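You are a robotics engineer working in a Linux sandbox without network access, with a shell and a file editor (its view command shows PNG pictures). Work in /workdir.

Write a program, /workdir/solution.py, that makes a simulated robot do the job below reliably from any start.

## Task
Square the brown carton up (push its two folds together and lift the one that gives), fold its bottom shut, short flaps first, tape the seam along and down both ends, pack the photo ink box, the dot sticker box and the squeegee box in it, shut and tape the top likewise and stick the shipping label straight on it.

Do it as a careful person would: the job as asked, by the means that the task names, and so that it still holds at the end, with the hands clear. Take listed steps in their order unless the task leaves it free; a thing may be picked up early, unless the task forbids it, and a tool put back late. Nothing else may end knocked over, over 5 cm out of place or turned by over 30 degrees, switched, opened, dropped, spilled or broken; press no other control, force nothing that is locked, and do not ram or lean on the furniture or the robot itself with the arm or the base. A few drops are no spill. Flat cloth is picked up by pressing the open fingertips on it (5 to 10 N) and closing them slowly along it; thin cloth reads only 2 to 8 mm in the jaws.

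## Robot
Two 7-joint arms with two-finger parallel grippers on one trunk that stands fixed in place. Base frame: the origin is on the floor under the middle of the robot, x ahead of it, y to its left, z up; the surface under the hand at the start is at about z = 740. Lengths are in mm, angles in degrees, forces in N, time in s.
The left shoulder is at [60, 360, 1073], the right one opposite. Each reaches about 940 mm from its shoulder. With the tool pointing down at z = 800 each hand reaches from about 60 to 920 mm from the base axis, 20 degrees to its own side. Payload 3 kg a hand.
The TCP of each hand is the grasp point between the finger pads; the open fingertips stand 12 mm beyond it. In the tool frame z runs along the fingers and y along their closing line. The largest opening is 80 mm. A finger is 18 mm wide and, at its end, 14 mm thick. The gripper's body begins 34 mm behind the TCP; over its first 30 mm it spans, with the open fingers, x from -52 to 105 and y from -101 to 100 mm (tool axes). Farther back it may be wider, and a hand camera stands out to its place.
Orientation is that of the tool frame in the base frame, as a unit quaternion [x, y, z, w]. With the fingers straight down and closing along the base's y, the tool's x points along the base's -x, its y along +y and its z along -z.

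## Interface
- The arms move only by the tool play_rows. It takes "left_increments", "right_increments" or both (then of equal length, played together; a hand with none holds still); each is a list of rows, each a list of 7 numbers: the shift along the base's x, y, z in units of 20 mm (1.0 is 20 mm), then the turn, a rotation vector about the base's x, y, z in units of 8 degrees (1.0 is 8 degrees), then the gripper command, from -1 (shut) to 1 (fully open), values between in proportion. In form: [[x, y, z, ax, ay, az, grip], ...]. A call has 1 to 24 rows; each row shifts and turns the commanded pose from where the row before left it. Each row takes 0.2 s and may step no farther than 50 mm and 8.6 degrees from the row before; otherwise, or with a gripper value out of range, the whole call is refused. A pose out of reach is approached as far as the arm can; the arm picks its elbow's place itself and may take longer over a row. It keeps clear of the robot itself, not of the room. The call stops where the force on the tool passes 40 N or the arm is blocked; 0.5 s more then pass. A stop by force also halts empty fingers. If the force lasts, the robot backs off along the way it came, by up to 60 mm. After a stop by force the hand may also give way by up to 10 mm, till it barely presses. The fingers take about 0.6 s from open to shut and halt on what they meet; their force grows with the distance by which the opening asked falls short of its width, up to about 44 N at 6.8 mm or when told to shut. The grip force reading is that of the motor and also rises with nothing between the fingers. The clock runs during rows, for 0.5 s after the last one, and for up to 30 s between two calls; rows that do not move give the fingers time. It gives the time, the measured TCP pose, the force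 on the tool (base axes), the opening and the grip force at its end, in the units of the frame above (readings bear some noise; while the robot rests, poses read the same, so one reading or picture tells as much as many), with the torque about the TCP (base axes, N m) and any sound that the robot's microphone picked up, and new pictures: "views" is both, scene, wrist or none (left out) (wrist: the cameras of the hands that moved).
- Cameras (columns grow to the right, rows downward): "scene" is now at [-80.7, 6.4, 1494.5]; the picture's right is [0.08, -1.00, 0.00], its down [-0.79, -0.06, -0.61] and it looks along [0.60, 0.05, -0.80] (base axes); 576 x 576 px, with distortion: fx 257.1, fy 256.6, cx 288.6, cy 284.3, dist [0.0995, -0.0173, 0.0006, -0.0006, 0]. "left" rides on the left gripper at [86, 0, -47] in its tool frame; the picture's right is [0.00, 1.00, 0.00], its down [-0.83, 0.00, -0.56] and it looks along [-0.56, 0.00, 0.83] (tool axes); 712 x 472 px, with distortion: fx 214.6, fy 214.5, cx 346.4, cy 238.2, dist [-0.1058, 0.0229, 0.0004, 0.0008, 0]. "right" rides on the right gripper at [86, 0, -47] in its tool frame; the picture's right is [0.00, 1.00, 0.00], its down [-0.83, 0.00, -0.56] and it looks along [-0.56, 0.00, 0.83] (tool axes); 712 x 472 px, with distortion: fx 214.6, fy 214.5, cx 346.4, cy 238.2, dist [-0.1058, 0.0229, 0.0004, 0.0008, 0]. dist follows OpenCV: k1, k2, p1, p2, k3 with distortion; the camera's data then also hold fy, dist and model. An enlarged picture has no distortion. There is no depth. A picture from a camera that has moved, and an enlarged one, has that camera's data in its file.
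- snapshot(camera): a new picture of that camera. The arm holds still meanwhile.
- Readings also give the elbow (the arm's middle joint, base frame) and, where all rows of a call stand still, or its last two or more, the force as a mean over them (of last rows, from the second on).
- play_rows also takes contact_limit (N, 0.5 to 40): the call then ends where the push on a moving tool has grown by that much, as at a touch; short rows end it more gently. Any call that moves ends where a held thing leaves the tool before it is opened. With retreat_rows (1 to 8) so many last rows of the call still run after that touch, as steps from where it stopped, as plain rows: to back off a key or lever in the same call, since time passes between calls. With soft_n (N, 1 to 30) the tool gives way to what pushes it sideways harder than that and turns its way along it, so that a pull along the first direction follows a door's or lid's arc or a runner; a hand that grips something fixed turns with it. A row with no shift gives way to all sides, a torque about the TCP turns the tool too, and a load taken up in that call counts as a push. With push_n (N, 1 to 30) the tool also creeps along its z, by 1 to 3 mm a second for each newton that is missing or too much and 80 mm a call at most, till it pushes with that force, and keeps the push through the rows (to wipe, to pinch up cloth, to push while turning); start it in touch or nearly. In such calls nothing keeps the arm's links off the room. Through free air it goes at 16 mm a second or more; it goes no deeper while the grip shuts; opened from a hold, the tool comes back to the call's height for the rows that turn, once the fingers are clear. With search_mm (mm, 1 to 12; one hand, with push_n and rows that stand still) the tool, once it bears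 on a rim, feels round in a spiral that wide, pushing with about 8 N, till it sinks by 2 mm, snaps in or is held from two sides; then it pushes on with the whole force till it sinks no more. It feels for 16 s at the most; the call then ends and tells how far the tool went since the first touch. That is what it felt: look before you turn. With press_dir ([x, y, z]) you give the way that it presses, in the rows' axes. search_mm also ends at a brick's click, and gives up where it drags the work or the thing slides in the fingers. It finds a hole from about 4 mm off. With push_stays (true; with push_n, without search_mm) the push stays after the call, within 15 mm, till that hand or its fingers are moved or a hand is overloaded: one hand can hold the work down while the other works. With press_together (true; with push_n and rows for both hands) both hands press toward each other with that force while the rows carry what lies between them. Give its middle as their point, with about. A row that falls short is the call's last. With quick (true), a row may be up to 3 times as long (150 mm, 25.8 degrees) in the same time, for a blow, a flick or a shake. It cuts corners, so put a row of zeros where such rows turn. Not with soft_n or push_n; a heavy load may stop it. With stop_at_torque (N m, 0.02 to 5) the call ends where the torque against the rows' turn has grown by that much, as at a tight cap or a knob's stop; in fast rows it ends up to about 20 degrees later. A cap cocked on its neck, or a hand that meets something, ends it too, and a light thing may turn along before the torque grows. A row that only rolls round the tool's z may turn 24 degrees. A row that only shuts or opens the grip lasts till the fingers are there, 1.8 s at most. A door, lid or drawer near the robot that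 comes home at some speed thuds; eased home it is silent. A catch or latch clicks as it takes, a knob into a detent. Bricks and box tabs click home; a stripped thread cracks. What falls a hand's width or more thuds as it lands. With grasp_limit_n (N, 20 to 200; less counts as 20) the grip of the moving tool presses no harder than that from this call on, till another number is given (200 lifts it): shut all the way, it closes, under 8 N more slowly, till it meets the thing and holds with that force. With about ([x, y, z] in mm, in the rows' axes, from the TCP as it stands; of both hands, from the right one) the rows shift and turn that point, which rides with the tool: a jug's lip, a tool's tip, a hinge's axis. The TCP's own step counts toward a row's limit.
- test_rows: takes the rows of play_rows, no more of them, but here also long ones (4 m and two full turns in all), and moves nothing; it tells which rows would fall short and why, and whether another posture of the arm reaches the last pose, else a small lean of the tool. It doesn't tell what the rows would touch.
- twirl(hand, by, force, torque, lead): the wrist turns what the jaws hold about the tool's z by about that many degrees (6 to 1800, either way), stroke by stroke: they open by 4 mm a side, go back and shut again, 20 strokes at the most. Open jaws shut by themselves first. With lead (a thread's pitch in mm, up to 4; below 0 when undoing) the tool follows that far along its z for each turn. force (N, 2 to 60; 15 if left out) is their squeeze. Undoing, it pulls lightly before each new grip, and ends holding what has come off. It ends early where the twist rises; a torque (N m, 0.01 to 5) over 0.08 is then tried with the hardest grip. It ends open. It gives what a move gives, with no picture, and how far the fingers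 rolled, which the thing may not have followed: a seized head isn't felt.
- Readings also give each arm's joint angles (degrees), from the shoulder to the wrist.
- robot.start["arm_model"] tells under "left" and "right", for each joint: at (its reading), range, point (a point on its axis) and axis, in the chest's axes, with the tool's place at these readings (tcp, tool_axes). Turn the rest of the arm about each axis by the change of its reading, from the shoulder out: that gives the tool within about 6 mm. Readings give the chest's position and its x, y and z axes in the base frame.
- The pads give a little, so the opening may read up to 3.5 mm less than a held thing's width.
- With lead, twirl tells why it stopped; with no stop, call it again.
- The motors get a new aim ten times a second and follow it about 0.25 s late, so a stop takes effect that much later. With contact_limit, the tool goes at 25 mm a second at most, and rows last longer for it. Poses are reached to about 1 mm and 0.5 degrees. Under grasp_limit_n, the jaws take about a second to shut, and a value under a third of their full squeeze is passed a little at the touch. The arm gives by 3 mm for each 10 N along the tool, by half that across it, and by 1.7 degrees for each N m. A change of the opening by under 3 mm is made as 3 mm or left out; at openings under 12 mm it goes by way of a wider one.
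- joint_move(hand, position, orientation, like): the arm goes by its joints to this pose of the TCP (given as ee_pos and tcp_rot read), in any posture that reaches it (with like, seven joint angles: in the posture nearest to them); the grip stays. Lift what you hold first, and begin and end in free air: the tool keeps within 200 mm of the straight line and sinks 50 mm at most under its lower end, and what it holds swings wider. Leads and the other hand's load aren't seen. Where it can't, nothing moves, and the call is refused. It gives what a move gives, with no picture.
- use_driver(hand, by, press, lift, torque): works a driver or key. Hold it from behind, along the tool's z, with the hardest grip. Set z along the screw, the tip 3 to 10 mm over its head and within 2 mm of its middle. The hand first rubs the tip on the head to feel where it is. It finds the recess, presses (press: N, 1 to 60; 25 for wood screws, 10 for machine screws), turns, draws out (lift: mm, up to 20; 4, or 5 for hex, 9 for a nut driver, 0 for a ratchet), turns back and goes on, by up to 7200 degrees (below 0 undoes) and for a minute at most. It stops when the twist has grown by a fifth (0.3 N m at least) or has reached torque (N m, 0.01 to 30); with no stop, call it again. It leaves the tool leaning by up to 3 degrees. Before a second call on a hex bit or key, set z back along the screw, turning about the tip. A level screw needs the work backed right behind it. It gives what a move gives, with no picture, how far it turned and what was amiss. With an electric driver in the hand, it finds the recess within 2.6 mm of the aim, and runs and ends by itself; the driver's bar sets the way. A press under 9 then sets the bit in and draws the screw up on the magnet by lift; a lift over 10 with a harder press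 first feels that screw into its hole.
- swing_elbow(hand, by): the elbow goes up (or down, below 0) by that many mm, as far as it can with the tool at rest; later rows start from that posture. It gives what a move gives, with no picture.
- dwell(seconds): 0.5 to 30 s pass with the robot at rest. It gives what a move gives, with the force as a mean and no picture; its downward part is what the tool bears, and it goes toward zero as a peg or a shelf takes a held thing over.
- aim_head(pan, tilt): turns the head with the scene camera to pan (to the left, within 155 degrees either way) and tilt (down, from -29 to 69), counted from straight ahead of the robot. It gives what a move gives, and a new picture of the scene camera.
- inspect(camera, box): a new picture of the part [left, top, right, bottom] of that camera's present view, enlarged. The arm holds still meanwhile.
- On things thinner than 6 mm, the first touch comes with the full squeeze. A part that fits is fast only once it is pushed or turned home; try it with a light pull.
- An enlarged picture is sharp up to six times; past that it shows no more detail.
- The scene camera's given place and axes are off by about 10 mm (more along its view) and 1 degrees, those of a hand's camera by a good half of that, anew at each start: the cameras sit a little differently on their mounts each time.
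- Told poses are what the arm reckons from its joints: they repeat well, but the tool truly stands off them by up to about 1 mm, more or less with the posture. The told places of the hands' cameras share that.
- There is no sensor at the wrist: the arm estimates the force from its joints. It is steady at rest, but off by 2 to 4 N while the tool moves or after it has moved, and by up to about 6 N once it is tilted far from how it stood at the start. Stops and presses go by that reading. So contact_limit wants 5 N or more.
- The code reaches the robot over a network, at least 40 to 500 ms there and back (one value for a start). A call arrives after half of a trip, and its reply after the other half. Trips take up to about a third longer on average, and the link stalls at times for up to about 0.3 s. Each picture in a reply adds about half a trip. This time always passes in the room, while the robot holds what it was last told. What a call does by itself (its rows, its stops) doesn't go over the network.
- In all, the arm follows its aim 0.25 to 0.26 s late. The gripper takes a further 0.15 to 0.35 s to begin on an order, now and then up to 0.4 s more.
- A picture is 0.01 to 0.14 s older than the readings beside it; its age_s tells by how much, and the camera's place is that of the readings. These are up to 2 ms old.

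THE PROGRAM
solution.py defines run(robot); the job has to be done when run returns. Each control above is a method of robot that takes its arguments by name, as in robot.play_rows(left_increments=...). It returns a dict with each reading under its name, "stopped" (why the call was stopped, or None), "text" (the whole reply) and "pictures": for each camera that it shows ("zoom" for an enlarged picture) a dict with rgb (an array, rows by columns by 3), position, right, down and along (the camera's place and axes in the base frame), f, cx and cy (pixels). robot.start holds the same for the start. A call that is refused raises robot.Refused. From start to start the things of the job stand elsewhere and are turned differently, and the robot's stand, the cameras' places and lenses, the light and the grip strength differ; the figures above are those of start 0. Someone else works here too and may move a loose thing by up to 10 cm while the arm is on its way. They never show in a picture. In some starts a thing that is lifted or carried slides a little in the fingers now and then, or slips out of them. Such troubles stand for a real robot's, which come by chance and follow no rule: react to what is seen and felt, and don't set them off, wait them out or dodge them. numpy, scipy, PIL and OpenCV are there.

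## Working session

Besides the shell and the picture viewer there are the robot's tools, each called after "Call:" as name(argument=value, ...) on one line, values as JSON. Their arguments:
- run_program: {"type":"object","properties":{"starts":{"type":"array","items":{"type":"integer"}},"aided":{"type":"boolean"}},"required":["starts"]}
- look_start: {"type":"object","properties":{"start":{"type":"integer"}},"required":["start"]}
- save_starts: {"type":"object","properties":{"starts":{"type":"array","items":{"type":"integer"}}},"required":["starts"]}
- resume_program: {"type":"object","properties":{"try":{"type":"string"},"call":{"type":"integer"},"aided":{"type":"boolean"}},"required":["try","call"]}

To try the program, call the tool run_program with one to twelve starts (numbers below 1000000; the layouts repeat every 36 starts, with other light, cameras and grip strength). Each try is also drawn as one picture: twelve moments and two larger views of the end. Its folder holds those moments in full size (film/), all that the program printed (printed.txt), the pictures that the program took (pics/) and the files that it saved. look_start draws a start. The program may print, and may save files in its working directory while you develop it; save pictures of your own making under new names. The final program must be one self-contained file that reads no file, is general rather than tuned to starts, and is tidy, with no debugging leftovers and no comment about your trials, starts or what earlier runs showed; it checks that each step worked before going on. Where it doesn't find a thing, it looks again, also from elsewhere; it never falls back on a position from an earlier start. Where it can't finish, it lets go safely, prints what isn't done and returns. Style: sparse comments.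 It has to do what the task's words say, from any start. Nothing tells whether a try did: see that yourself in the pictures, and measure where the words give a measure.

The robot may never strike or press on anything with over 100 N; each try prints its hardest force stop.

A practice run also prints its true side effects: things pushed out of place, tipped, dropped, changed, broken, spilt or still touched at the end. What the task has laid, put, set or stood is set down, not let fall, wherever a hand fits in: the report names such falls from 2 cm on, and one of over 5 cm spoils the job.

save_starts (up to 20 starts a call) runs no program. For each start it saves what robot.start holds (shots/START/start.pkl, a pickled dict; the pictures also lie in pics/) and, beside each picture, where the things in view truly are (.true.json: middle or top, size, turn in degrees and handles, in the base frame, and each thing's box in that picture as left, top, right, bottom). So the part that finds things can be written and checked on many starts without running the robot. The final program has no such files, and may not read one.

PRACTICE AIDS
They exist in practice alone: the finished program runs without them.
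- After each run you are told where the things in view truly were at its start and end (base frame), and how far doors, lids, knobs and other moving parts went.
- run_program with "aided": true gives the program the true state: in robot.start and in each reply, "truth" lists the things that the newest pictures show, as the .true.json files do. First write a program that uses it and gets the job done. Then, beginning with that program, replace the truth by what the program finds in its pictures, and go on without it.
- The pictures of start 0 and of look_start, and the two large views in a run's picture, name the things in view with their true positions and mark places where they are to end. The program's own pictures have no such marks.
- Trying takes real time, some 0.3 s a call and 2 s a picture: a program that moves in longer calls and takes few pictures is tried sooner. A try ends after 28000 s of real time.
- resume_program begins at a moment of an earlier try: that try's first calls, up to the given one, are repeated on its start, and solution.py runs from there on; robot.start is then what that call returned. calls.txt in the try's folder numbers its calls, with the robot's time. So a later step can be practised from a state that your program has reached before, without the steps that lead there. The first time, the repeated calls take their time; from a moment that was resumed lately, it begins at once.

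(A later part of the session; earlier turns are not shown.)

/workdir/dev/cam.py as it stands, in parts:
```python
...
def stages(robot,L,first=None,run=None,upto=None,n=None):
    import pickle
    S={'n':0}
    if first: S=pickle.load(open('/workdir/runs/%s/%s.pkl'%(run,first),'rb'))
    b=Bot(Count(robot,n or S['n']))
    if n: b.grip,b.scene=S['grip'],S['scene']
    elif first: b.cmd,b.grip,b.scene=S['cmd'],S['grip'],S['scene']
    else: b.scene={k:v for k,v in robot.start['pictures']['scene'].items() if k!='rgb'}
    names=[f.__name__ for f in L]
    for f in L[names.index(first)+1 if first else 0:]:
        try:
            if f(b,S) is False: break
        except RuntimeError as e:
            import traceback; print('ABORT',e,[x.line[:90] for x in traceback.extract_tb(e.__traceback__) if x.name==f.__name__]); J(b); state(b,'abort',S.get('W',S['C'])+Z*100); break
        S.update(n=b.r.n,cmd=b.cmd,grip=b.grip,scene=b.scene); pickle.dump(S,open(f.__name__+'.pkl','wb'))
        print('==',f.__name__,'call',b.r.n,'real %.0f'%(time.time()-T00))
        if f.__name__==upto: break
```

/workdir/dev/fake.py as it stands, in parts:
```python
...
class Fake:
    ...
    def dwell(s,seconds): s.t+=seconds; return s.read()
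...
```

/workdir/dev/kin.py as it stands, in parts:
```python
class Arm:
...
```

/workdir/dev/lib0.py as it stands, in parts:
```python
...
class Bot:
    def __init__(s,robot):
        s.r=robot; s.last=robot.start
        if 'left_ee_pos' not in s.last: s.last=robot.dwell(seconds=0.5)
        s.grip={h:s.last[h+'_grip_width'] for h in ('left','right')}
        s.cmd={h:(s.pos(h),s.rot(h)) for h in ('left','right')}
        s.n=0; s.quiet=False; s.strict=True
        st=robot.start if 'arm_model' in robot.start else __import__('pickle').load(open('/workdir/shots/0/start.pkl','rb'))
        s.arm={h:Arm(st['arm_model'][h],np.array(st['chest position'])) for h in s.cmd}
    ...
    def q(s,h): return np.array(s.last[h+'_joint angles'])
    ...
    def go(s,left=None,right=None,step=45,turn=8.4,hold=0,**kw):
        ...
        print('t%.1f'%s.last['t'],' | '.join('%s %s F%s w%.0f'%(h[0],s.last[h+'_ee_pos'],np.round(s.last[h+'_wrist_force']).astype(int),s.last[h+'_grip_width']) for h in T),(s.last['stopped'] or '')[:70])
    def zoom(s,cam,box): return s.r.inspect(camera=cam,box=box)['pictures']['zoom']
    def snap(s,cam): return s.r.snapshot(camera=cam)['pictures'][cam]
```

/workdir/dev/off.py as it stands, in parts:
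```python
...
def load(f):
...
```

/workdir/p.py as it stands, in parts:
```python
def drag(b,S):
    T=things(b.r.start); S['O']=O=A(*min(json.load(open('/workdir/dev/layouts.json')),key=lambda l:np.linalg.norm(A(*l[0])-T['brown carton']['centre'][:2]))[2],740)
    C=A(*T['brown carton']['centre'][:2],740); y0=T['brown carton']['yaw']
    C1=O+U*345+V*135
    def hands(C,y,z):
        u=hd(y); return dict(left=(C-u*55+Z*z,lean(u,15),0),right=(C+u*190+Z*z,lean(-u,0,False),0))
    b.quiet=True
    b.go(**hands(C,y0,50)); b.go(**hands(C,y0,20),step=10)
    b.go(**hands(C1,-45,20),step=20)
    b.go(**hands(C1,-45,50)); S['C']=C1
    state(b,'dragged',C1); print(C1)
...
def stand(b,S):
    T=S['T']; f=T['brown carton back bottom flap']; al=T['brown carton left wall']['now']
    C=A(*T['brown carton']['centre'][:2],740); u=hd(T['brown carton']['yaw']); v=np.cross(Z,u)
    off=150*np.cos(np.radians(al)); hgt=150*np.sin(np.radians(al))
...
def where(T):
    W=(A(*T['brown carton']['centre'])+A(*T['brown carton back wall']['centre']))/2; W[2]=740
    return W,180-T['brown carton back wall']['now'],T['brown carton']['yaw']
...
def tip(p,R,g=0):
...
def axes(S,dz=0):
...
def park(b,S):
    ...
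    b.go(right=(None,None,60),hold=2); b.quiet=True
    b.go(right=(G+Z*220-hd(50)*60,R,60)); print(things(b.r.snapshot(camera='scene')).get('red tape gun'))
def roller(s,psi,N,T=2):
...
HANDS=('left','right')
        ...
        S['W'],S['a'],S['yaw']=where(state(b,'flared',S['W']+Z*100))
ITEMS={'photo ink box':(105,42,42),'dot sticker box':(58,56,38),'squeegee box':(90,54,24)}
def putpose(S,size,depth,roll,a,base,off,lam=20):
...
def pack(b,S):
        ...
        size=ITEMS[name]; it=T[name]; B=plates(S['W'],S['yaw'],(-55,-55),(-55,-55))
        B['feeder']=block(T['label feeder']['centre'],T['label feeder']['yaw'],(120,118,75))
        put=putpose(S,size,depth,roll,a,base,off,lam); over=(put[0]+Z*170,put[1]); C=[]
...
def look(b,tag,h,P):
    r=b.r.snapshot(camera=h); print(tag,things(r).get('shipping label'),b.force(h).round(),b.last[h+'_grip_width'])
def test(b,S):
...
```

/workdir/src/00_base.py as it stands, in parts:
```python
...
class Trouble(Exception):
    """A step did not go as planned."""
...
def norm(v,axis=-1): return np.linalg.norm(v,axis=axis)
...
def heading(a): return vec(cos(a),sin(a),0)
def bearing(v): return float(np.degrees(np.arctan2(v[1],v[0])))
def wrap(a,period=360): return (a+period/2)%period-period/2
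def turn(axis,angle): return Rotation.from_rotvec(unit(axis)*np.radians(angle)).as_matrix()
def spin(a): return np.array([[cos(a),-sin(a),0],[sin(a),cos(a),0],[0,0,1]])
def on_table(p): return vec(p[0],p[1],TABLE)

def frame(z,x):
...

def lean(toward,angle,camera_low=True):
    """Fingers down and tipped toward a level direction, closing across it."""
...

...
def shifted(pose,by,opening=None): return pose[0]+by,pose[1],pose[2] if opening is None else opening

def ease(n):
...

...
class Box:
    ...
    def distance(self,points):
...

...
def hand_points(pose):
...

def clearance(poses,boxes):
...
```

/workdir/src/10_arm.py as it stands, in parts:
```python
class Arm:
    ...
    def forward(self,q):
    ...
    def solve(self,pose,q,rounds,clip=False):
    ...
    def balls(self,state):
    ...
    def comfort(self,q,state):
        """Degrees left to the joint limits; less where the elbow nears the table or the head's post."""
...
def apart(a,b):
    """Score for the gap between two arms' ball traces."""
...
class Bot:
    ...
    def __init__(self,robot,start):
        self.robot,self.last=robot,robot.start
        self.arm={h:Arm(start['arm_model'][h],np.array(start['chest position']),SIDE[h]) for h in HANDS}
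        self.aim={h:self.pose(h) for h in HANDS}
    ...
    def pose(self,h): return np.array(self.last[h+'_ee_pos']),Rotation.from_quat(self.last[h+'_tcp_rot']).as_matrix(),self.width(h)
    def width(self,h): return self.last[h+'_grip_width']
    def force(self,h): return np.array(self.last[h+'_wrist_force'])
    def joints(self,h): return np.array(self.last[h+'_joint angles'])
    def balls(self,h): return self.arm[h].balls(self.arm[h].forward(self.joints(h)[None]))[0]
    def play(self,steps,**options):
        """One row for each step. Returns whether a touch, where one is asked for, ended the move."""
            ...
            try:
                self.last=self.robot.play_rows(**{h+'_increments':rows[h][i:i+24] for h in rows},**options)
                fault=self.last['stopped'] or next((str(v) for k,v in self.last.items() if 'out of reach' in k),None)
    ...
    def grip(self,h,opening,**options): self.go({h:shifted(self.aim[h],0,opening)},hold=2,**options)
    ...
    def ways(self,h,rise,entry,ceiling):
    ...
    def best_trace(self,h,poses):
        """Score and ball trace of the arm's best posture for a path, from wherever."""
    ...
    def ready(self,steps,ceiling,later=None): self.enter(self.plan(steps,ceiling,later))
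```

```bash
cd /workdir; cat > src/20_things.py <<'E'

CARD=3.5
ITEMS={'photo ink box':(105,42,42),'dot sticker box':(58,56,38),'squeegee box':(90,54,24)}
SIZES=dict(ITEMS,feeder=(120,118,75))
LABEL_HEIGHT=75

class Block:
    """A box that stands on the table, or on something of the given height."""
    def __init__(self,name,middle,yaw,base=0): self.name,self.middle,self.yaw,self.base,self.size=name,on_table(middle),yaw,base,vec(*SIZES[name])
    def box(self): return Box(self.middle+Z*(self.base+self.size[2]/2),spin(self.yaw),self.size/2)

class Carton:
    """Lying, its middle is that of the wall it lies on. The flaps are the upper ones: left, right, far, near."""
    def __init__(self,middle,yaw): self.middle,self.yaw,self.skew,self.stance,self.flaps=on_table(middle),yaw,2.0,'lying',np.zeros(4)
    @property
    def left(self): return -heading(self.yaw)
    @property
    def far(self): return heading(self.yaw+90)
    @property
    def top(self): return 178.75 if self.stance=='inverted' else 104.75
    @property
    def ceiling(self): return TABLE+30+(160*sin(self.skew) if self.stance=='lying' else self.top+75*cos(self.flaps).max())
    def at(self,along,across,up=0): return self.middle+self.left*along+self.far*across+Z*(self.top+up)
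    def plates(self):
        u,v,up,base=-self.left,self.far,Z,self.middle+Z*(self.top-52.5)
        if self.stance=='lying':
            v,up=Z,-self.far; base=self.middle+u*75*cos(self.skew)+Z*(75*sin(self.skew)+CARD+2)
        side=u*cos(self.skew)+v*sin(self.skew); out=u*sin(self.skew)-v*cos(self.skew); plates=[]
        walls=[(-105*u-1.75*out,-out,side,75,72,0),(105*u+1.75*out,out,side,75,72,0),(75*side+1.75*v,v,u,106,105,1.75),(-75*side-1.75*v,-v,u,106,105,1.75)]
        for (offset,normal,edge,half,flap_half,lift),angle in zip(walls,self.flaps):
            plates.append(Box(base+offset,np.column_stack([normal,edge,up]),(1.75,half,50.75)))
            along=up*cos(angle)-normal*sin(angle)
            plates.append(Box(base+offset+up*(49+lift)+along*38.5,np.column_stack([np.cross(edge,along),edge,along]),(1.75,flap_half,38.5)))
            if self.stance!='upright': plates.append(Box(base+offset-up*88.5,np.column_stack([normal,edge,up]),(1.75,flap_half,37.75)))
        return plates

class Gun:
    """The tape gun. Its x runs from the middle of the handle toward the roller, and z is up where it lies."""
    ROLLER=vec(235,-33,0)
    def __init__(self,middle,yaw): self.middle,self.yaw=on_table(middle),yaw
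    def box(self): return Box(self.middle+spin(self.yaw)@vec(95,15,30),spin(self.yaw),(155,65,30))
    def grasp(self,along=35,tilt=30,camera_low=True,roll=0,opening=60):
        axis=heading(self.yaw)
        return self.middle+Z*29+axis*along,turn(axis,roll)@lean(axis,tilt,camera_low),opening
E
cat > src/40_job.py <<'E'

def both(pose): return {h:pose(h) for h in HANDS}

class Job:
    def __init__(self,bot,eye):
        self.bot,self.eye=bot,eye
        self.corner=self.along=self.back=self.carton=self.gun=self.gun_home=None
        self.blocks={}
    def place(self,along,back):
        """A spot on the table, counted from its near corner and drawn in where the left arm is short of it."""
        beyond=(self.corner-vec(60,360,0))@self.along-475
        return self.corner+self.along*(along-max(0,beyond))+self.back*back
    def seam_yaw(self,spot): return bearing(spot-vec(60,360,0))-9
    def furnish(self):
        """The wall, with the leaflets that stand before it."""
        slope=self.back*sin(20)+Z*cos(20); face=np.cross(self.along,slope)
        self.bot.room=[Box(self.corner+self.back*900+Z*600,np.column_stack([self.along,self.back,Z]),(2000,200,900)),
                       Box(self.corner+self.along*850+self.back*485+slope*140-face*100,np.column_stack([self.along,slope,face]),(700,140,100))]
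    @property
    def ceiling(self): return max(self.carton.ceiling,TABLE+LABEL_HEIGHT+30)

    def drag(self):
        """Draws the flat carton to a clear place."""
        k=self.carton; goal=self.place(375,135); yaw=bearing(self.along)
        def hands(middle,yaw,z):
            u=heading(yaw)
            return dict(left=(middle-u*55+Z*z,lean(u,20),0),right=(middle+u*190+Z*z,lean(-u,0,False),0))
        self.bot.ready([hands(k.middle,k.yaw,70),hands(k.middle,k.yaw,20),hands(goal,yaw,20)],self.ceiling)
        self.bot.go(hands(k.middle,k.yaw,35)); self.bot.go(hands(k.middle,k.yaw,20),step=8)
        self.bot.go(hands(goal,yaw,20),step=15,swing=3)
        self.bot.go(hands(goal,yaw,120))
        k.middle,k.yaw=goal,yaw; self.eye.carton(k)

    def open_up(self):
        """Pushes the two folds together and lifts the right one."""
        k=self.carton; u=-k.left; bot=self.bot
        def left(x,tilt,z=0):
            R=lean(u,tilt); return k.middle+u*(x-105)+Z*(2.2+18*sin(tilt)+z)-12*R[:,2]+9*R[:,0],R,50
        def right(x,angle,z=0): return k.middle+u*(x+114+150*cos(angle))+Z*(9+150*sin(angle)+z),lean(-u,-4,False),50
        def hands(angle):
            x=80*np.clip((angle-25)/65,0,1)**1.3; late=np.clip((angle-45)/45,0,1); squeeze=np.interp(angle,[8,25,40],[9,3,0])
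            return dict(left=left(x+0.8*squeeze,6+32*late,np.interp(angle,[10,30],[0,2.5])),right=right(x-1.2*squeeze,angle,-8*late))
        bot.ready([dict(left=left(-12,6,25),right=right(12,2,25))]+[hands(a) for a in (2,40,70,92)],self.ceiling)
        bot.go(dict(left=left(-12,6,1),right=right(12,2)),step=10)
        bot.go(dict(left=left(0,6),right=right(0,2)),step=6)
        bot.go(hands(2),step=3)
        bot.play([hands(a) for a in np.linspace(2,25,11)[1:]])
        bot.play([hands(a) for a in 25+67*ease(14)])
        bot.play([dict(right=right(80,a,-8)) for a in 92-62*ease(10)])
        bot.go(dict(left=(bot.aim['left'][0]-u*40+Z*120,lean(u,10),50),right=shifted(bot.aim['right'],u*20+Z*100)))
        k.middle,k.skew=k.middle+u*80,43; self.eye.carton(k)

    def stand(self):
        """Takes the carton by an upper bottom flap and stands it bottom up."""
        k=self.carton; u,v=-k.left,k.far; bot=self.bot; spot=self.place(385,150)
        rise=150*sin(k.skew)+7; grasp=k.middle+u*75*cos(k.skew)-v*102+Z*rise,frame(v,-u),60
        def hang(z): return spot+v*(rise/2-1)+Z*(z+102),turn(u,-90)@grasp[1],0
        path=[shifted(grasp,Z*10-v*70),grasp,shifted(grasp,Z*120,0),hang(170),hang(126)]
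        aside=self.corner+self.along*40+self.back*200+Z*300,lean(u,20),80
        bot.ready([dict(left=aside,right=path[0])]+[dict(right=p) for p in path[1:]],self.ceiling)
        bot.go(dict(right=grasp),step=20); bot.grip('right',0)
        bot.go(dict(right=path[2]),step=30); bot.go(dict(right=path[3])); bot.go(dict(right=path[4]),step=12)
        bot.grip('right',50); bot.go(dict(right=shifted(bot.aim['right'],Z*90)))
        k.middle,k.stance=spot,'inverted'; self.eye.carton(k)

    def square(self):
        """Pinches both long flaps, carries the carton to the taping place and shears it past square, so that it springs back square."""
        k=self.carton; bot=self.bot; goal=self.place(340,165); yaw=self.seam_yaw(goal)
        def hands(middle,yaw,skew,opening=0,z=0,out=75):
            u=heading(yaw); wall=75*cos(skew)*u+(75*sin(skew)+1.75)*np.cross(Z,u)
            return both(lambda h:(middle-SIDE[h]*(wall+u*out)+Z*(240+z),lean(u*SIDE[h],28),opening))
        def here(*args): return hands(k.middle,k.yaw,k.skew,*args)
        bot.ready([here(34,55,55),here(),hands(goal,yaw,92),hands(goal,yaw,133)],self.ceiling)
        self.eye.carton(k)
        bot.go(here(34,55,55)); bot.go(here(34,0,55),step=25); bot.go(here(12,0,55)); bot.go(here(12),step=10); bot.go(here(),hold=1)
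        bot.play([hands(k.middle+(goal-k.middle)*x,k.yaw+(yaw-k.yaw)*x,k.skew+(92-k.skew)*x,0,4*min(1,4*x,4-4*x)) for x in ease(14)])
        bot.play([hands(goal,yaw,a) for a in 92+41*ease(9)]); bot.play([hands(goal,yaw,a) for a in 133-41*ease(9)])
        bot.go(hands(goal,yaw,92,40)); bot.go(hands(goal,yaw,92,40,60,100))
        k.middle,k.yaw,k.skew=goal,yaw,90; self.eye.carton(k)

    def fold_short(self):
        """Folds both short flaps at once and past flat, so that they stay low."""
        k=self.carton; bot=self.bot
        def hands(x,z):
            def hand(h):
                inward=-SIDE[h]*k.left; tilt=14 if h=='left' else 10; R=frame(inward*sin(tilt)-Z*cos(tilt),-k.far)
                return k.at(0,0,z-4.5)+inward*(x-105)-40*(inward*cos(tilt)+Z*sin(tilt))-12*R[:,2],R,80
            return both(hand)
        arc=[(-16,58),(-4,56),(8,52),(20,45),(30,35),(36,22),(38,8),(36,-4),(32,-13),(28,-19),(25,-22)]; first=(-25,58)
        if k.flaps[:2].min()<-8: first,arc=(-98,20),[(-86,20),(-76,30),(-61,44),(-43,53),(-28,57)]+arc
        bot.ready([hands(*p) for p in [first]+arc[::3]],self.ceiling)
        bot.play([hands(*p) for p in arc])
        bot.play([hands(*p) for p in [(25,-15),(25,0),(25,20),(20,50),(10,90),(0,110)]])
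        k.flaps[:2]=70; self.eye.carton(k)

    def straddle(self,z): return tip(self.carton.at(52,0,z),lean(spin(45)@-self.carton.far,45),70)
    def beside(self,z): return tip(self.carton.at(40,60,z),lean(spin(25)@-self.carton.far,35))
    def fold_long(self):
        """The right hand holds the short flaps flush for the far flap, then folds the near one. The left ends holding both."""
        k=self.carton; bot=self.bot
        arc=[(95,57),(85,57),(75,55),(65,50),(56,41),(49,31),(44,20),(40,9),(38,2),(38,-1)]
        def hold(z): return tip(k.at(0,-40,z),lean(k.far,7),80)
        def far(w,z): return tip(k.at(70,w,z),lean(spin(45)@-k.far,45))
        def near(w,z): return tip(k.at(-50,-w,z),lean(k.far,25))
        steps=[dict(left=far(118,57),right=hold(100)),dict(right=hold(-21))]+[dict(left=far(*p)) for p in arc[::3]]
        steps+=[dict(right=p) for p in (hold(100),near(120,90),near(105,56),near(*arc[-1]))]+[dict(left=self.straddle(-6))]
        bot.ready(steps,self.ceiling,self.tape_steps())
        bot.go(dict(right=hold(-21)),step=30)
        bot.play([dict(left=far(*p)) for p in [(106,57)]+arc])
        bot.go(dict(left=far(38,-6),right=hold(100)))
        bot.go(dict(right=near(125,90))); bot.go(dict(right=near(112,56)))
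        bot.play([dict(right=near(*p)) for p in [(104,57)]+arc+[(38,-3)]])
        k.flaps[:]=90; self.eye.carton(k)
        bot.go(dict(left=shifted(far(38,33),0,70))); bot.go(dict(left=self.straddle(33))); bot.go(dict(left=self.straddle(-6)),step=15)
        bot.go(dict(right=near(80,150))); self.eye.carton(k)
E
cat > src/50_tape.py <<'E'

    def gun_pose(self,along,up,pitch,swing=0):
        """The right hand's pose for the roller's axle over the seam, with the handle ahead and pitched up."""
        k=self.carton; ahead=spin(swing)@k.left
        x=-cos(pitch)*ahead-sin(pitch)*Z; y=-sin(pitch)*ahead+cos(pitch)*Z; axes=np.column_stack([x,y,np.cross(x,y)])
        place,R=self.in_gun
        return k.at(along,0,up+1.75)+axes@(place-Gun.ROLLER),axes@R,0
    def roller(self,run,pitch,press,drag=2):
        """Where to aim the roller, run mm along the tape from mid seam, so that the yielding arm presses with that force."""
        end=np.sign(run); over=abs(run)-108.5; normal=heading(90-end*90*np.clip(over/20,0,1))[:2]
        axle=vec(end*min(abs(run),108.5),-max(over-20,0))+12*normal
        force=press*normal-drag*vec(normal[1],-normal[0])
        lever=200*vec(-sin(pitch),cos(pitch))-33*vec(cos(pitch),sin(pitch))
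        along,up=axle-0.25*(force-(0,3.5))-4.4e-5*(force@lever-315*cos(pitch))*lever
        return self.gun_pose(along,up,pitch)
    def roll(self,*keys):
        steps=[]
        for a,b in zip(keys,keys[1:]):
            n=int(max(abs(b[0]-a[0])/(3.5 if 108<abs(a[0]+b[0])/2<129 else 9),abs(b[1]-a[1])/5))+1
            steps+=[dict(right=self.roller(*(vec(*a)+(vec(*b)-a)*i/n))) for i in range(1,n+1)]
        self.bot.play(steps)
    def tape_steps(self):
        first=[(-150,-10,102),(-112,-52,108),(-112,5,108),(-105,9,80),(-40,10,80)]; rest=[(110,9,75),(135,14,60),(130,-4,36),(114,-58,34),(185,-15,55),(170,60,75)]
        return ([dict(right=self.gun_pose(*p)) for p in first]+[dict(left=self.straddle(25)),dict(left=self.beside(20)),dict(left=self.beside(-8))]
                +[dict(right=self.gun_pose(*p)) for p in rest])

    def move_gun(self,goal):
        """Slides the gun along the table by the end of its handle."""
        gun=self.gun; bot=self.bot; plans=[]
        for tilt,roll in ((40,0),(48,0),(48,-12),(48,-22)):
            def grasp(g,z=0,opening=60): return shifted(g.grasp(-30,tilt,False,roll,opening),(Z*0.7-heading(g.yaw)*0.7-self.along*0.2)*z)
            path=[grasp(gun,90),grasp(gun),grasp(goal),grasp(goal,90)]
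            plans.append((bot.plan([dict(right=p) for p in path],self.ceiling),path))
            if plans[-1][0].score>8: break
        plan,path=max(plans,key=lambda x:x[0].score); bot.enter(plan)
        bot.go(dict(right=path[1]),step=20); bot.grip('right',0)
        bot.go(dict(right=shifted(path[2],0,0)),step=12); bot.grip('right',60); bot.go(dict(right=path[3]))
        gun.middle,gun.yaw=goal.middle,goal.yaw; self.eye.gun(gun)
    def gun_path(self,gun):
        grasp=gun.grasp(); back=heading(gun.yaw)
        return [shifted(grasp,Z*120-back*40),grasp,shifted(grasp,Z*60,0),shifted(grasp,Z*300-back*100,0),self.gun_pose(-200,50,90,-45),self.gun_pose(-150,20,102)]
    def take_gun(self):
        bot=self.bot; gun=self.gun; self.eye.gun(gun)
        for pull in range(0,141,20):
            goal=Gun(gun.middle-(self.along*0.5+self.back*0.87)*pull,gun.yaw)
            if bot.best_trace('right',[goal.grasp()])[0]>10: break
        if pull: self.move_gun(goal)
        path=self.gun_path(gun); sweep=[s for s in self.tape_steps() if 'right' in s]
        plan=bot.plan([dict(right=p) for p in path]+self.tape_steps(),self.ceiling)
        bot.enter(plan if plan.score>8 else bot.plan([dict(right=p) for p in path],self.ceiling))
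        self.eye.gun(gun); path=self.gun_path(gun)
        bot.go(dict(right=shifted(path[1],Z*40))); bot.go(dict(right=path[1]),step=15); bot.grip('right',0)
        bot.go(dict(right=shifted(path[1],Z*30,0)),step=4); bot.go(dict(right=path[3]),step=30)
        bot.go(dict(right=path[4]),step=35,swing=6); bot.go(dict(right=path[5]),swing=6)
        self.eye.held_gun(self)
    def tape(self):
        """One strip: up the right end, along the seam and down the left end, where it is torn off."""
        bot=self.bot; k=self.carton
        bot.ready(self.tape_steps(),0)
        bot.go(dict(right=self.gun_pose(-135,-55,108)))
        self.roll((-185,108,-6,0),(-184,108,0,0),(-183,108,4.5,0))
        self.roll((-183,108,4.5),(-128.5,108,4.5))
        self.roll((-128.5,108,4.5),(-118,92,4.5),(-108.5,80,9),(-40,80,11))
        bot.go(dict(left=self.straddle(25))); bot.go(dict(left=self.beside(20))); bot.go(dict(left=self.beside(-8)),step=8)
        self.roll((-40,80,11),(60,78,11),(108.5,76,10))
        corner=[(119,9,75),(124,9,73),(130,11,68),(135,13,60),(136,10,52),(135,6,44),(134,2,38),(132,-2,34),(128,-3,34),(124,-3,34),(120,-3,34),(117,-3,34),(114.5,-3,34)]
        bot.play([dict(right=self.gun_pose(*p)) for p in corner])
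        self.roll((138,34,7),(186,34,7))
        for p in ((140,-45,40),(195,-10,55),(170,70,75),(-150,90,95)): bot.go(dict(right=self.gun_pose(*p)),swing=6)
        bot.go(dict(left=shifted(self.beside(90),k.left*110)))
    def park_gun(self):
        bot=self.bot; path=self.gun_path(self.gun); place,R=self.in_gun; axes=spin(self.gun.yaw)
        rest=self.gun.middle+Z*30.5+axes@place,axes@R,0
        bot.go(dict(right=path[4]),swing=6); bot.go(dict(right=path[3]),step=35,swing=6)
        bot.go(dict(right=shifted(rest,Z*40)),step=35); bot.go(dict(right=rest),step=8)
        bot.grip('right',60); bot.go(dict(right=path[0]))
        self.in_gun=GUN_GRIP; self.eye.carton(self.carton)
    def return_gun(self):
        self.eye.gun(self.gun)
        if norm(self.gun.middle-self.gun_home.middle)>15: self.move_gun(self.gun_home)
E
cat > src/60_pack.py <<'E'

    def clamp(self,middle,yaw,turned,tilt,squeeze):
        """Both hands' open fingertips on the end walls of a carton that is turned about its seam."""
        up=turn(-heading(yaw),turned)@Z
        def hand(h):
            inward=SIDE[h]*heading(yaw); R=frame(inward*cos(tilt)-up*sin(tilt),-up)
            return middle-inward*(108.5-squeeze+9*abs(sin(tilt)))-12*R[:,2],R,80
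        return both(hand)
    def flip(self):
        """Clamps the carton by its ends and turns it over onto the packing place."""
        k=self.carton; bot=self.bot; start,yaw=k.middle,k.yaw+(k.skew-90)/2
        goal=self.place(410,135); goal_yaw=self.seam_yaw(goal)-4; mid=(start+goal)/2; mid_yaw=self.seam_yaw(mid)-28
        carry=[self.clamp(start+(mid-start)*x*x+Z*(100+110*x),yaw+(mid_yaw-yaw)*x,0,46-10*x,6) for x in ease(9)]
        carry+=[self.clamp(mid+Z*210,mid_yaw,180*x,36-66*x,6) for x in ease(27)]
        carry+=[self.clamp(goal+(mid-goal)*x*x+Z*(94+116*x),goal_yaw+(mid_yaw-goal_yaw)*x,180,6*x-36,6) for x in 1-ease(10)]
        def before(squeeze): return self.clamp(start+Z*100,yaw,0,46,squeeze)
        def after(squeeze,z=0): return self.clamp(goal+Z*(85+z),goal_yaw,180,-36,squeeze)
        bot.ready([before(-30),before(0)]+carry[::3]+[after(-70,150)],self.ceiling)
        bot.go(before(0),step=10); bot.go(before(6),step=3); bot.play(carry)
        bot.go(after(4),step=3); bot.go(after(-5),step=5); bot.go(after(-50,30)); bot.go(after(-70,150))
        k.middle,k.yaw,k.stance,k.flaps=goal,goal_yaw,'upright',np.zeros(4); self.eye.carton(k)

    def long_hand(self,h):
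        """The left hand works the near flap and the right the far one, side by side."""
        k=self.carton
        return (-k.far,lean(-k.left,42,False)) if h=='left' else (k.far,turn(k.left,-10)@lean(k.left,4,False))
    def flare(self):
        """Bends all four top flaps outward, opposite ones together, so that a hand gets down to the floor."""
        k=self.carton; bot=self.bot
        for long in (0,1):
            def hands(angle,z=0):
                def hand(h):
                    out,R=self.long_hand(h) if long else (SIDE[h]*k.left,turn(k.far,12*(h=='left'))@lean(k.far,0))
                    point=k.at(15*long,0,3.5*long-3.25)+out*(106.75-30*long+54*sin(angle)-2*cos(angle))+Z*(54*cos(angle)+2*sin(angle)+9*abs(R[2,0])+z)
                    return point+40*R[:,1]*np.sign(R[:,1]@out)-12*R[:,2],R,80
                return both(hand)
            bot.ready([hands(-12,40),hands(-12),hands(60),hands(118)],self.ceiling)
            bot.go(hands(-12),step=25)
            bot.play([hands(a) for a in 130*ease(14)-12]); bot.play([hands(a) for a in 118-75*ease(7)]); bot.go(hands(43,100))
            k.flaps[2*long:2*long+2]=-62
        self.eye.carton(k)
    def unflare(self):
        """Brings the long flaps back upright."""
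        k=self.carton; bot=self.bot
        def hands(angle,gap=0,z=0):
            def hand(h):
                out,R=self.long_hand(h); reach=np.interp(angle,[-30,20],[76,58]); below=np.interp(angle,[-62,-30,20],[14,12,0])
                return tip(k.at(10+10*SIDE[h],0,reach*cos(angle)-below+z)+out*(92-reach*sin(angle)+gap),R)
            return both(hand)
        bot.ready([hands(-62,14),hands(-62),hands(0),hands(48)],self.ceiling)
        bot.play([hands(-62,7)]+[hands(a) for a in 110*ease(14)-62]); bot.play([hands(a) for a in 48-70*ease(7)]); bot.go(hands(-22,0,70))
        k.flaps[2:]=-5; self.eye.carton(k)
    def slide(self):
        """Clamps the packed carton and slides it to the taping place."""
        k=self.carton; bot=self.bot; goal=self.place(345,165); yaw=self.seam_yaw(goal)
        def hands(x,squeeze,z=0): return self.clamp(k.middle+(goal-k.middle)*x+Z*(70+z),k.yaw+(yaw-k.yaw)*x,180,-46,squeeze)
        bot.ready([hands(0,-30),hands(0,0),hands(1,0),hands(1,-50,130)],self.ceiling)
        bot.go(hands(0,0),step=10); bot.go(hands(0,4),step=3); bot.go(hands(1,4),step=20); bot.go(hands(1,-5),step=5); bot.go(hands(1,-50,130))
        k.middle,k.yaw=goal,yaw; self.eye.carton(k)

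    def obstacles(self,but=None): return self.carton.plates()+[self.gun.box()]+[b.box() for b in self.blocks.values() if b is not but]
    def grasp(self,block,yaw,tilt,offset=0,roll=0,camera_low=False):
        """A grasp from above on a block, with the fingers tipped toward yaw and that far along it from the middle."""
        toward=heading(yaw); R=turn(toward,roll)@lean(toward,tilt,camera_low)
        return block.middle+Z*(block.base+block.size[2]-14)+toward*offset-12*R[:,2],R,80
    def pack(self,name):
        """The ink box goes to the left end, tipped so that the hand stays in the middle; the others are stacked beside it."""
        k=self.carton; bot=self.bot; block=self.blocks[name]; self.eye.block(block)
        along,roll,base={'photo ink box':(60,24,7),'dot sticker box':(0,0,3.5),'squeegee box':(0,0,41.5)}[name]
        length,width,height=block.size; tipped=turn(k.far,roll); choices=[]
        for tilt,offset in ((14,5),(22,12)):
            R=tipped@lean(k.far,tilt,False); middle=k.middle+k.left*along+Z*(base+width/2*sin(roll)+height/2*cos(roll))
            put=middle+tipped@(Z*(height/2-14)+k.far*offset)-12*R[:,2],R,0
            for yaw in block.yaw+np.arange(0,360,90 if length<65 else 180):
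                grasp=self.grasp(block,yaw,tilt,offset); gap=clearance([shifted(grasp,Z*z) for z in (0,40,80,120)],self.obstacles(block))
                choices.append((gap,yaw,tilt,offset,[shifted(grasp,Z*70),grasp,shifted(grasp,Z*190,0),shifted(put,Z*150),put]))
        plans=[(bot.plan([dict(right=p) for p in c[-1]],self.ceiling),c) for c in sorted(choices,key=lambda c:-c[0])[:4] if c[0]>4]
        if not plans or max(p.score for p,_ in plans)<4: return self.restage(block)
        plan,(gap,yaw,tilt,offset,path)=max(plans,key=lambda x:x[0].value+min(x[1][0],15)); bot.enter(plan)
        was=block.yaw; self.eye.block(block); grasp=self.grasp(block,yaw+block.yaw-was,tilt,offset)
        bot.go(dict(right=shifted(grasp,Z*35))); bot.go(dict(right=grasp),step=15); bot.grip('right',0)
        del self.blocks[name]
        bot.go(dict(right=path[2]),step=35); bot.go(dict(right=path[3])); self.eye.held_block(block)
        bot.go(dict(right=shifted(path[4],Z*40)),step=30); bot.go(dict(right=path[4]),step=10,contact_limit=6)
        bot.grip('right',width+14); bot.go(dict(right=shifted(bot.aim['right'],Z*60)),step=20); bot.go(dict(right=shifted(path[3],0,80)))
        self.eye.packed(block)
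    def restage(self,block): raise Trouble('restage')
    def pack_all(self):
        aside=self.corner-self.along*60+self.back*200+Z*330,lean(self.along,10),80
        self.bot.ready([dict(left=aside)],self.ceiling)
        for name in ITEMS: self.pack(name)
E
cat > src/70_label.py <<'E'

    def label(self):
        """Peels the label off the feeder by its free end and lays it along the near top flap."""
        k=self.carton; bot=self.bot; feeder=self.blocks['feeder']; self.eye.block(feeder); plans=[]
        def pinch(point,toward,pitch,side,opening=0):
            z=toward*cos(pitch)-Z*sin(pitch); return point-12*z,frame(z,side*np.cross(Z,toward)),opening
        def fetch(side,x,z,opening=0):
            toward=heading(feeder.yaw+90); return pinch(feeder.middle+toward*(x-82)+Z*(LABEL_HEIGHT+z),toward,40,side,opening)
        def lay(side,along,z,pitch=45,opening=0): return pinch(k.at(along,-34,z),-k.left,pitch,side,opening)
        def press(along,z): return tip(k.at(along,-34,z),lean(k.left,25),30)
        for side in (1,-1):
            steps=[dict(left=fetch(side,-20,0,40),right=press(-120,120)),dict(left=fetch(side,16,0)),dict(left=fetch(side,-40,170)),dict(left=lay(side,60,130)),dict(left=lay(side,39,12)),dict(right=press(-45,0))]
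            plans.append((bot.plan(steps,self.ceiling),side))
        plan,side=max(plans,key=lambda x:x[0].value); bot.enter(plan)
        bot.go(dict(left=fetch(side,16,0,40)),step=10); bot.go(dict(left=fetch(side,16,5)),hold=3)
        for x,z in ((12,12),(4,24),(-6,42),(-25,72)): bot.go(dict(left=fetch(side,x,z)),step=8)
        bot.go(dict(left=fetch(side,-40,170)),step=20); bot.go(dict(left=lay(side,60,130)),step=30,swing=6)
        self.eye.label(self,'held')
        for along,z,pitch in ((20,100,40),(8,78,40),(14,66,40),(26,45,40),(36,25,42),(39,14,45)):
            bot.go(dict(left=lay(side,along,z,pitch)),step=8); self.eye.label(self,(along,z))
        bot.go(dict(right=press(-40,25))); bot.go(dict(right=press(-40,-2)),step=6); self.eye.label(self,'pressed')
        bot.go(dict(right=press(-10,-2)),step=6); self.eye.label(self,'pressed')
        bot.go(dict(left=lay(side,39,22,45,16)),hold=2); self.eye.label(self,'open')
        bot.go(dict(left=lay(side,80,24,45,16)),step=6); self.eye.label(self,'out')
        bot.go(dict(left=lay(side,160,120,45,16)))
        bot.go(dict(right=press(54,-2)),step=8); bot.go(dict(right=press(30,100))); self.eye.label(self,'done')
E
cat > src/90_run.py <<'E'

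GUN_GRIP=vec(35,0,0),lean(vec(1,0,0),30)
E
cat > dev/harness.py <<'E'

import json,pickle,time,copy,traceback
T00=time.time()
LAYOUTS=json.load(open('/workdir/dev/layouts.json'))
def note(*a):
    with open('dev.txt','a') as f: print(*a,file=f)
def rr(v,n=0): return np.round(np.asarray(v,float),n).tolist() if n else np.round(np.asarray(v,float)).astype(int).tolist()
def things(r):
    t=r.get('truth',[]); t=t['things'] if isinstance(t,dict) else t
    return {x['name']:x for x in t}
class Count:
    def __init__(s,r,n): s.r=r; s.n=n; s.start=r.start; s.Refused=r.Refused; s.truth={}; s.fresh={}
    def __getattr__(s,k):
        f=getattr(s.r,k)
        def g(**kw):
            try: x=f(**kw)
            except s.Refused as e: note(s.n,k,'REFUSED',e); raise
            s.n+=1; s.fresh.update(things(x) if x.get('pictures') else {})
            if 'left_ee_pos' in x:
                hs=[h for h in HANDS if h+'_increments' in kw or kw.get('hand')==h]
                who=[q.name+':%d'%q.lineno for q in traceback.extract_stack() if q.name in STAGE_NAMES][-1:]
                note(s.n,k[:4],'t%.0f'%x['t'],*who,*['%s%s F%s w%.1f q%s'%(h[0],rr(x[h+'_ee_pos']),rr(x[h+'_wrist_force']),x[h+'_grip_width'],rr(x[h+'_joint angles'])) for h in hs],x.get('heard',''),x['stopped'] or '')
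            return x
        return g
def true_carton(T,k):
    """Best effort reading of the truth into a copy of the carton."""
    k=copy.deepcopy(k); g=lambda n:T.get('brown carton '+n); c=T.get('brown carton')
    if g('left wall'): k.skew=g('left wall')['now']
    elif g('back wall'): k.skew=180-g('back wall')['now']
    sk=k.skew
    if c: k.yaw+=wrap(c['yaw']-k.yaw,180)
    u,v=-k.left,k.far
    if k.stance=='lying':
        if c: k.middle=on_table(c['centre'])
        return k
    sg=1 if k.stance=='inverted' else -1
    if sg<0: k.skew=180-sk
    side=75*(u*cos(k.skew)+v*sin(k.skew))+1.75*v; est=[]
    if c: est.append(on_table(c['centre'])+sg*side)
    if g('back wall'): est.append(on_table(g('back wall')['centre'])-sg*side)
    if est: k.middle=np.mean(est,0)
    end='bottom' if sg>0 else 'top'
    for i,n in enumerate(('left','right','back','front') if sg>0 else ('left','right','front','back')):
        if g('%s %s flap'%(n,end)): k.flaps[i]=g('%s %s flap'%(n,end))['now']
    return k
def say(k): return '%s %s yaw%.1f sk%.0f %s'%(k.stance[:3],rr(k.middle[:2],1),k.yaw,k.skew,rr(k.flaps))
class TruthEye:
    def __init__(s,bot): s.bot=bot; s.scene=None
    def shoot(s,tag,P,half,hands=HANDS,guess=None):
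        r=s.bot.robot; r.fresh={}; pics={}
        if s.scene is None: s.scene={a:v for a,v in r.snapshot(camera='scene')['pictures']['scene'].items() if a!='rgb'}
        u,v=project(s.scene,P); m=half*s.scene['f']/norm(P-s.scene['position'])
        pics['zoom']=r.inspect(camera='scene',box=[int(u-m),int(v-m),int(u+m),int(v+m)])['pictures']['zoom']
        for h in hands: pics[h]=r.snapshot(camera=h)['pictures'][h]
        pickle.dump(dict(tag=tag,pics=pics,truth=r.fresh,guess=guess,last={a:v for a,v in s.bot.last.items() if a not in('pictures','truth')}),open('look%03d.pkl'%r.n,'wb'))
        return r.fresh
    def survey(s,job):
        T=things(s.bot.robot.start); f=T['label feeder']['centre'][:2]+T['squeegee box']['centre'][:2]
        L=min(LAYOUTS,key=lambda l:norm(vec(*l['feeder'][:2],*l['squeegee'][:2])-f)); fill(job,L)
    def carton(s,k):
        T=s.shoot('carton',k.middle+Z*90,260,guess=dict(k.__dict__)); t=true_carton(T,k); note('   carton',say(t),'| moved',rr(t.middle[:2]-k.middle[:2]),rr(t.yaw-k.yaw),'tilt',T.get('brown carton',{}).get('tilt')); k.__dict__.update(t.__dict__)
    def block(s,b):
        T=s.shoot('block',b.middle+Z*20,150,('left',) if b.name=='feeder' else ('right',),dict(b.__dict__)); t=T.get('label feeder' if b.name=='feeder' else b.name)
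        if t: note('  ',b.name,'moved',rr(on_table(t['centre'])-b.middle),rr(wrap(t['yaw']-b.yaw,180))); b.middle=on_table(t['centre']); b.yaw+=wrap(t['yaw']-b.yaw,180)
    def gun(s,g):
        t=s.shoot('gun',g.middle+heading(g.yaw)*90+Z*30,220,('right',),dict(g.__dict__)).get('red tape gun'); note('   gun',t,rr(g.middle))
        if t: g.yaw=t['yaw']; g.middle=on_table(t['centre'])-spin(g.yaw)@GUN_MIDDLE
    def held_gun(s,job):
        p=s.bot.pose('right'); note('   held gun',s.shoot('held gun',p[0]-Z*100,200).get('red tape gun'))
    def held_block(s,b): note('   held',s.shoot('held',s.bot.pose('right')[0],150,('right',)).get(b.name))
    def packed(s,b): note('   packed',s.shoot('packed',s.bot.pose('right')[0]-Z*150,200,('right',)).get(b.name))
    def label(s,job,tag):
        k=job.carton; t=s.shoot('label',k.at(0,0,30),150,('right',)).get('shipping label')
        note('   label',tag,t and (rr((vec(*t['centre'])-k.at(0,0))@np.column_stack([k.left,k.far,Z])),'yaw',t['yaw'],rr(k.yaw),'tilt',t['tilt'],rr(vec(*t['foot_top_z'])-TABLE-k.top)))
GUN_MIDDLE=vec(89,20,0)
def fill(job,L):
    job.corner=vec(*L['corner']); job.along,job.back=heading(-45),heading(45); job.carton=Carton(L['carton'],L['carton'][2])
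    for n,a in zip(SIZES,('ink','dot','squeegee','feeder')): job.blocks[n]=Block(n,L[a],L[a][2])
    job.gun=Gun(job.corner+vec(622,-399,0),50); job.gun_home=copy.deepcopy(job.gun); job.in_gun=GUN_GRIP; job.furnish()
STEPS=['drag','open_up','stand','square','fold_short','fold_long','take_gun','tape','park_gun','flip','flare','pack_all','unflare','fold_short','slide','fold_long','take_gun','tape','park_gun','return_gun','label']
STAGE_NAMES=set(STEPS)|{'pack','move_gun','restage','roll'}
def project(pic,P):
    P=np.asarray(P,float); d=P-np.array(pic['position']); w=d@np.array(pic['along'])
    x,y=d@np.array(pic['right'])/w,d@np.array(pic['down'])/w
    k1,k2=pic.get('dist',np.zeros(5))[:2]; r=x*x+y*y; g=1+k1*r+k2*r*r
    return np.stack([pic['f']*x*g+pic['cx'],pic['f']*y*g+pic['cy']],-1)
def dev_run(robot,resume=None,upto=99):
    """resume: (run folder, number of the last step done)"""
    S=pickle.load(open('/workdir/runs/%s/step%02d.pkl'%resume,'rb')) if resume else None
    start=pickle.load(open('/workdir/shots/0/start.pkl','rb')) if resume else robot.start
    r=Count(robot,S['n'] if S else 0)
    if 'left_ee_pos' not in r.start: r.start=r.dwell(seconds=0.5)
    bot=Bot(r,start); job=Job(bot,TruthEye(bot))
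    enter=bot.enter
    def loud(plan): note('   plan %.0f'%plan.score,plan.order,*['%s:%s%.0f'%(h[0],'g' if w.glide else 'j' if h in plan.entry else '-',w.score) for h,w in plan.ways.items()]); enter(plan)
    bot.enter=loud
    if S:
        mk={'Carton':Carton,'Gun':Gun,'Block':Block}
        def thaw(v):
            if isinstance(v,dict) and '_c' in v: o=mk[v['_c']].__new__(mk[v['_c']]); o.__dict__.update({a:b for a,b in v.items() if a!='_c'}); return o
            return {a:thaw(b) for a,b in v.items()} if isinstance(v,dict) else v
        job.__dict__.update(thaw(S['job'])); bot.aim=S['aim']; job.eye.__dict__.update(S['eye']); job.furnish()
    else: job.eye.survey(job)
    def freeze(v):
        if isinstance(v,(Carton,Gun,Block)): return dict(v.__dict__,_c=type(v).__name__)
        return {a:freeze(b) for a,b in v.items()} if isinstance(v,dict) else v
    for i,name in enumerate(STEPS):
        if resume and i<=resume[1] or i>upto: continue
        try: getattr(job,name)()
        except Exception as e:
            print('ABORT',i,name,repr(e),[(q.name,q.lineno) for q in traceback.extract_tb(e.__traceback__)][1:]); job.eye.carton(job.carton); break
        pickle.dump(dict(n=r.n,aim=bot.aim,job=freeze({a:v for a,v in job.__dict__.items() if a not in('bot','eye')}),eye={a:v for a,v in job.eye.__dict__.items() if a!='bot'}),open('step%02d.pkl'%i,'wb'))
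        note('==',i,name,'call',r.n,'real %.0f'%(time.time()-T00),say(job.carton))
    print('last step',i,'t',bot.last['t'],'real %.0f'%(time.time()-T00))
E
cat > dev/sim.py <<'E'
import glob,sys,os
exec(compile(''.join(open(f).read() for f in sorted(glob.glob('/workdir/src/*.py')))+open('/workdir/dev/harness.py').read(),'all','exec'))
np.set_printoptions(precision=1,suppress=True,linewidth=200)
class Fake:
    class Refused(Exception): pass
    def __init__(s,n):
        s.start=pickle.load(open('/workdir/shots/%d/start.pkl'%n,'rb')); s.arm={h:Arm(s.start['arm_model'][h],np.array(s.start['chest position']),SIDE[h]) for h in HANDS}
        s.q={h:np.array(s.start[h+'_joint angles'])[None] for h in HANDS}; s.g={h:80 for h in HANDS}; s.t=0
        s.cmd={h:[x[0] for x in s.arm[h].forward(s.q[h])[:2]] for h in HANDS}; s.start=dict(s.start,**s.read()); s.job=None; s.reset()
    def reset(s): s.mg=99; s.gap=99; s.err=0; s.near=(99,''); s.jm=0; s.scores=[]
    def read(s):
        o={'t':s.t,'stopped':None,'text':''}
        for h in HANDS: o.update({h+'_ee_pos':list(s.cmd[h][0]),h+'_tcp_rot':list(Rotation.from_matrix(s.cmd[h][1]).as_quat()),h+'_wrist_force':[0,0,0],h+'_grip_width':s.g[h],h+'_joint angles':list(s.q[h][0])})
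        return o
    def play_rows(s,**kw):
        rows={h:np.array(kw[h+'_increments']) for h in HANDS if h+'_increments' in kw}; n=len(next(iter(rows.values())))
        for i in range(n):
            for h in rows:
                r=rows[h][i]; assert norm(r[:3])<=2.5 and norm(r[3:6])<=8.6/8,'step %s'%r
                p,R=s.cmd[h]; s.cmd[h]=p+r[:3]*20,Rotation.from_rotvec(np.radians(r[3:6]*8)).as_matrix()@R; s.g[h]=(r[6]+1)*40
                s.q[h],e,st=s.arm[h].solve(s.cmd[h],s.q[h],2); s.err=max(s.err,e[0]); s.mg=min(s.mg,s.arm[h].comfort(s.q[h],st)[0])
                if (i%2 or i==n-1) and s.cmd[h][0][2]<960:
                    P=hand_points((*s.cmd[h],s.g[h])); s.near=min(s.near,(P[-len(PALM):,2].min()-TABLE,h[0]+'table'))
                    for b in s.job.blocks.values():
                        if b.name!=s.skip and norm(b.middle-s.cmd[h][0])<260: s.near=min(s.near,(b.box().distance(P).min(),h[0]+b.name[:3]))
                    if s.skip!='gun' and h=='right': s.near=min(s.near,(s.job.gun.box().distance(P).min(),'gun'))
            s.t+=0.2
            if i%2 or i==n-1: s.gap=min(s.gap,apart(*[s.arm[h].balls(s.arm[h].forward(s.q[h])) for h in HANDS])*1.5+10)
        s.t+=0.8; return s.read()
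    def joint_move(s,hand,position,orientation,like):
        s.q[hand]=np.array(like)[None]; s.cmd[hand]=vec(*position),Rotation.from_quat(orientation).as_matrix(); s.t+=4; s.jm+=1; return s.read()
class Blind:
    def __getattr__(s,k): return lambda *a,**kw:None
def fake(n,steps=None,verbose=True):
    r=Fake(n); bot=Bot(r,r.start); job=r.job=Job(bot,Blind()); fill(job,LAYOUTS[n%36]); out=[]
    enter=bot.enter
    def loud(plan):
        r.scores.append('%.0f'%plan.score+('' if plan.score>8 else '(%.0f,%.0f)'%tuple(w.score for w in plan.ways.values()))); plan.score=max(plan.score,0); enter(plan)
    bot.enter=loud; pack=job.pack
    def packing(name):
        r.skip=name
        try: pack(name)
        except Trouble as e: r.scores.append('RESTAGE '+name[:3]); job.blocks.pop(name,None)
    job.pack=packing
    for name in steps or STEPS:
        r.reset(); r.skip='gun' if 'gun' in name or name=='tape' else None; t0=time.time(); getattr(job,name)()
        bad=r.mg<4 or r.gap<15 or r.err>5 or r.near[0]<5 or any('(' in x or 'R' in x for x in r.scores)
        line='%s[%s m%.0f g%.0f e%.0f %s%.0f j%d]'%(name,' '.join(r.scores),r.mg,r.gap,r.err,r.near[1],r.near[0],r.jm)
        if verbose: print('%s t%.0f cpu%.1f'%(line,r.t,time.time()-t0),rr(r.q['left'][0]),rr(r.q['right'][0]))
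        if bad: out.append(line)
    return out,job
if __name__=='__main__':
    if len(sys.argv)==2: fake(int(sys.argv[1]))
    else:
        from multiprocessing import Pool
        ns=list(range(36)) if sys.argv[1]=='all' else [int(a) for a in sys.argv[1].split(',')]
        def one(n): return fake(n,STEPS[:int(sys.argv[2])+1],False)[0]
        for n,o in zip(ns,Pool(2).map(one,ns,1)): print(n,rr(LAYOUTS[n]['corner'][:2]),*o)
E
export OMP_NUM_THREADS=1 OPENBLAS_NUM_THREADS=1; time python3 dev/sim.py 1
```

```text
drag[20 m27 g99 e0 gun26 j0] t11 cpu0.4 [48, 53, 9, 76, -18, 33, 21] [-16, 33, 6, 105, -5, 43, 39]
open_up[20 m32 g95 e0 gun-20 j0] t30 cpu0.5 [46, 50, 13, 74, -16, 47, 18] [-18, 51, 4, 65, -6, 61, 32]
stand[20 m32 g90 e0 rtable8 j0] t50 cpu0.5 [36, -11, 18, 142, 1, 29, 8] [-59, 9, 68, 116, -10, 61, 59]
square[20 m31 g41 e0 99 j0] t74 cpu0.6 [29, 22, 30, 107, -17, 27, 7] [-62, 62, 85, 91, -34, 87, -94]
fold_short[20 m35 g44 e0 99 j0] t84 cpu0.6 [34, 19, 18, 106, -4, 43, 81] [-75, 34, 78, 110, -25, 69, -17]
fold_long[13 m13 g57 e0 99 j1] t115 cpu1.2 [7, 54, 50, 92, 8, 29, -76] [-113, 67, 116, 146, -61, 59, 10]
take_gun[9 m9 g99 e0 rtable25 j1] t140 cpu1.3 [7, 54, 50, 92, 8, 29, -76] [-99, 80, 97, 124, -60, 32, -186]
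tape[10 m8 g39 e0 99 j1] t178 cpu0.5 [-6, 39, 54, 93, 5, 59, -88] [83, -85, -71, 122, -71, 43, -179]
park_gun[ m2 g99 e0 rtable26 j0] t195 cpu0.1 [-6, 39, 54, 93, 5, 59, -88] [119, -87, -99, 67, -61, 63, -51]
flip[20 m14 g99 e1 ldot38 j2] t227 cpu1.0 [18, 32, 42, 100, 119, -4, 37] [-5, 58, -45, 57, 62, 126, 30]
flare[-69(-69,30) 3(20,30) m-73 g4 e196 gun42 j1] t259 cpu1.1 [40, 50, 31, 77, -42, 20, -160] [60, 41, -68, 101, 52, 64, 42]
pack_all[-21(25,30) 19 9 RESTAGE squ m9 g-23 e0 rfee20 j2] t316 cpu3.5 [27, -31, 27, 149, 16, 50, -3] [-76, 22, 70, 141, -34, 14, -183]
unflare[-24(25,26) m26 g-26 e0 99 j0] t334 cpu0.7 [33, 53, 36, 77, -48, 20, -160] [-1, 17, 4, 111, 9, 44, 63]
fold_short[20 m46 g40 e0 gun48 j0] t353 cpu0.6 [56, 36, -7, 88, 11, 43, 67] [-25, 20, 11, 108, 5, 58, -41]
slide[20 m24 g99 e0 gun33 j1] t372 cpu0.5 [74, 22, -19, 116, 102, 9, 79] [-21, 35, 5, 87, 26, 92, 37]
fold_long[0(0,14) m13 g57 e0 lfee37 j1] t402 cpu0.9 [21, 54, 33, 87, 33, 29, -95] [-3, -18, 0, 154, 31, 25, -58]
take_gun[4(30,4) m4 g99 e0 rtable25 j1] t427 cpu0.9 [21, 54, 33, 87, 33, 29, -95] [81, -81, -92, 125, -62, 24, -190]
tape[-0(30,-0) m-2 g10 e0 ltable97 j1] t465 cpu0.5 [14, 36, 29, 94, 23, 55, -102] [-96, 99, 105, 125, -85, 47, -178]
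park_gun[ m-11 g99 e0 rtable26 j0] t483 cpu0.1 [14, 36, 29, 94, 23, 55, -102] [-60, 103, 103, 66, -85, 76, -48]
return_gun[ m99 g99 e0 99 j0] t483 cpu0.0 [14, 36, 29, 94, 23, 55, -102] [-60, 103, 103, 66, -85, 76, -48]
label[20 m17 g17 e0 lfee9 j1] t538 cpu1.3 [35, 21, 10, 126, -45, -14, -61] [-84, 42, 89, 133, -22, 58, -97]
real	0m18.074s
user	0m17.528s
sys	0m0.169s
```

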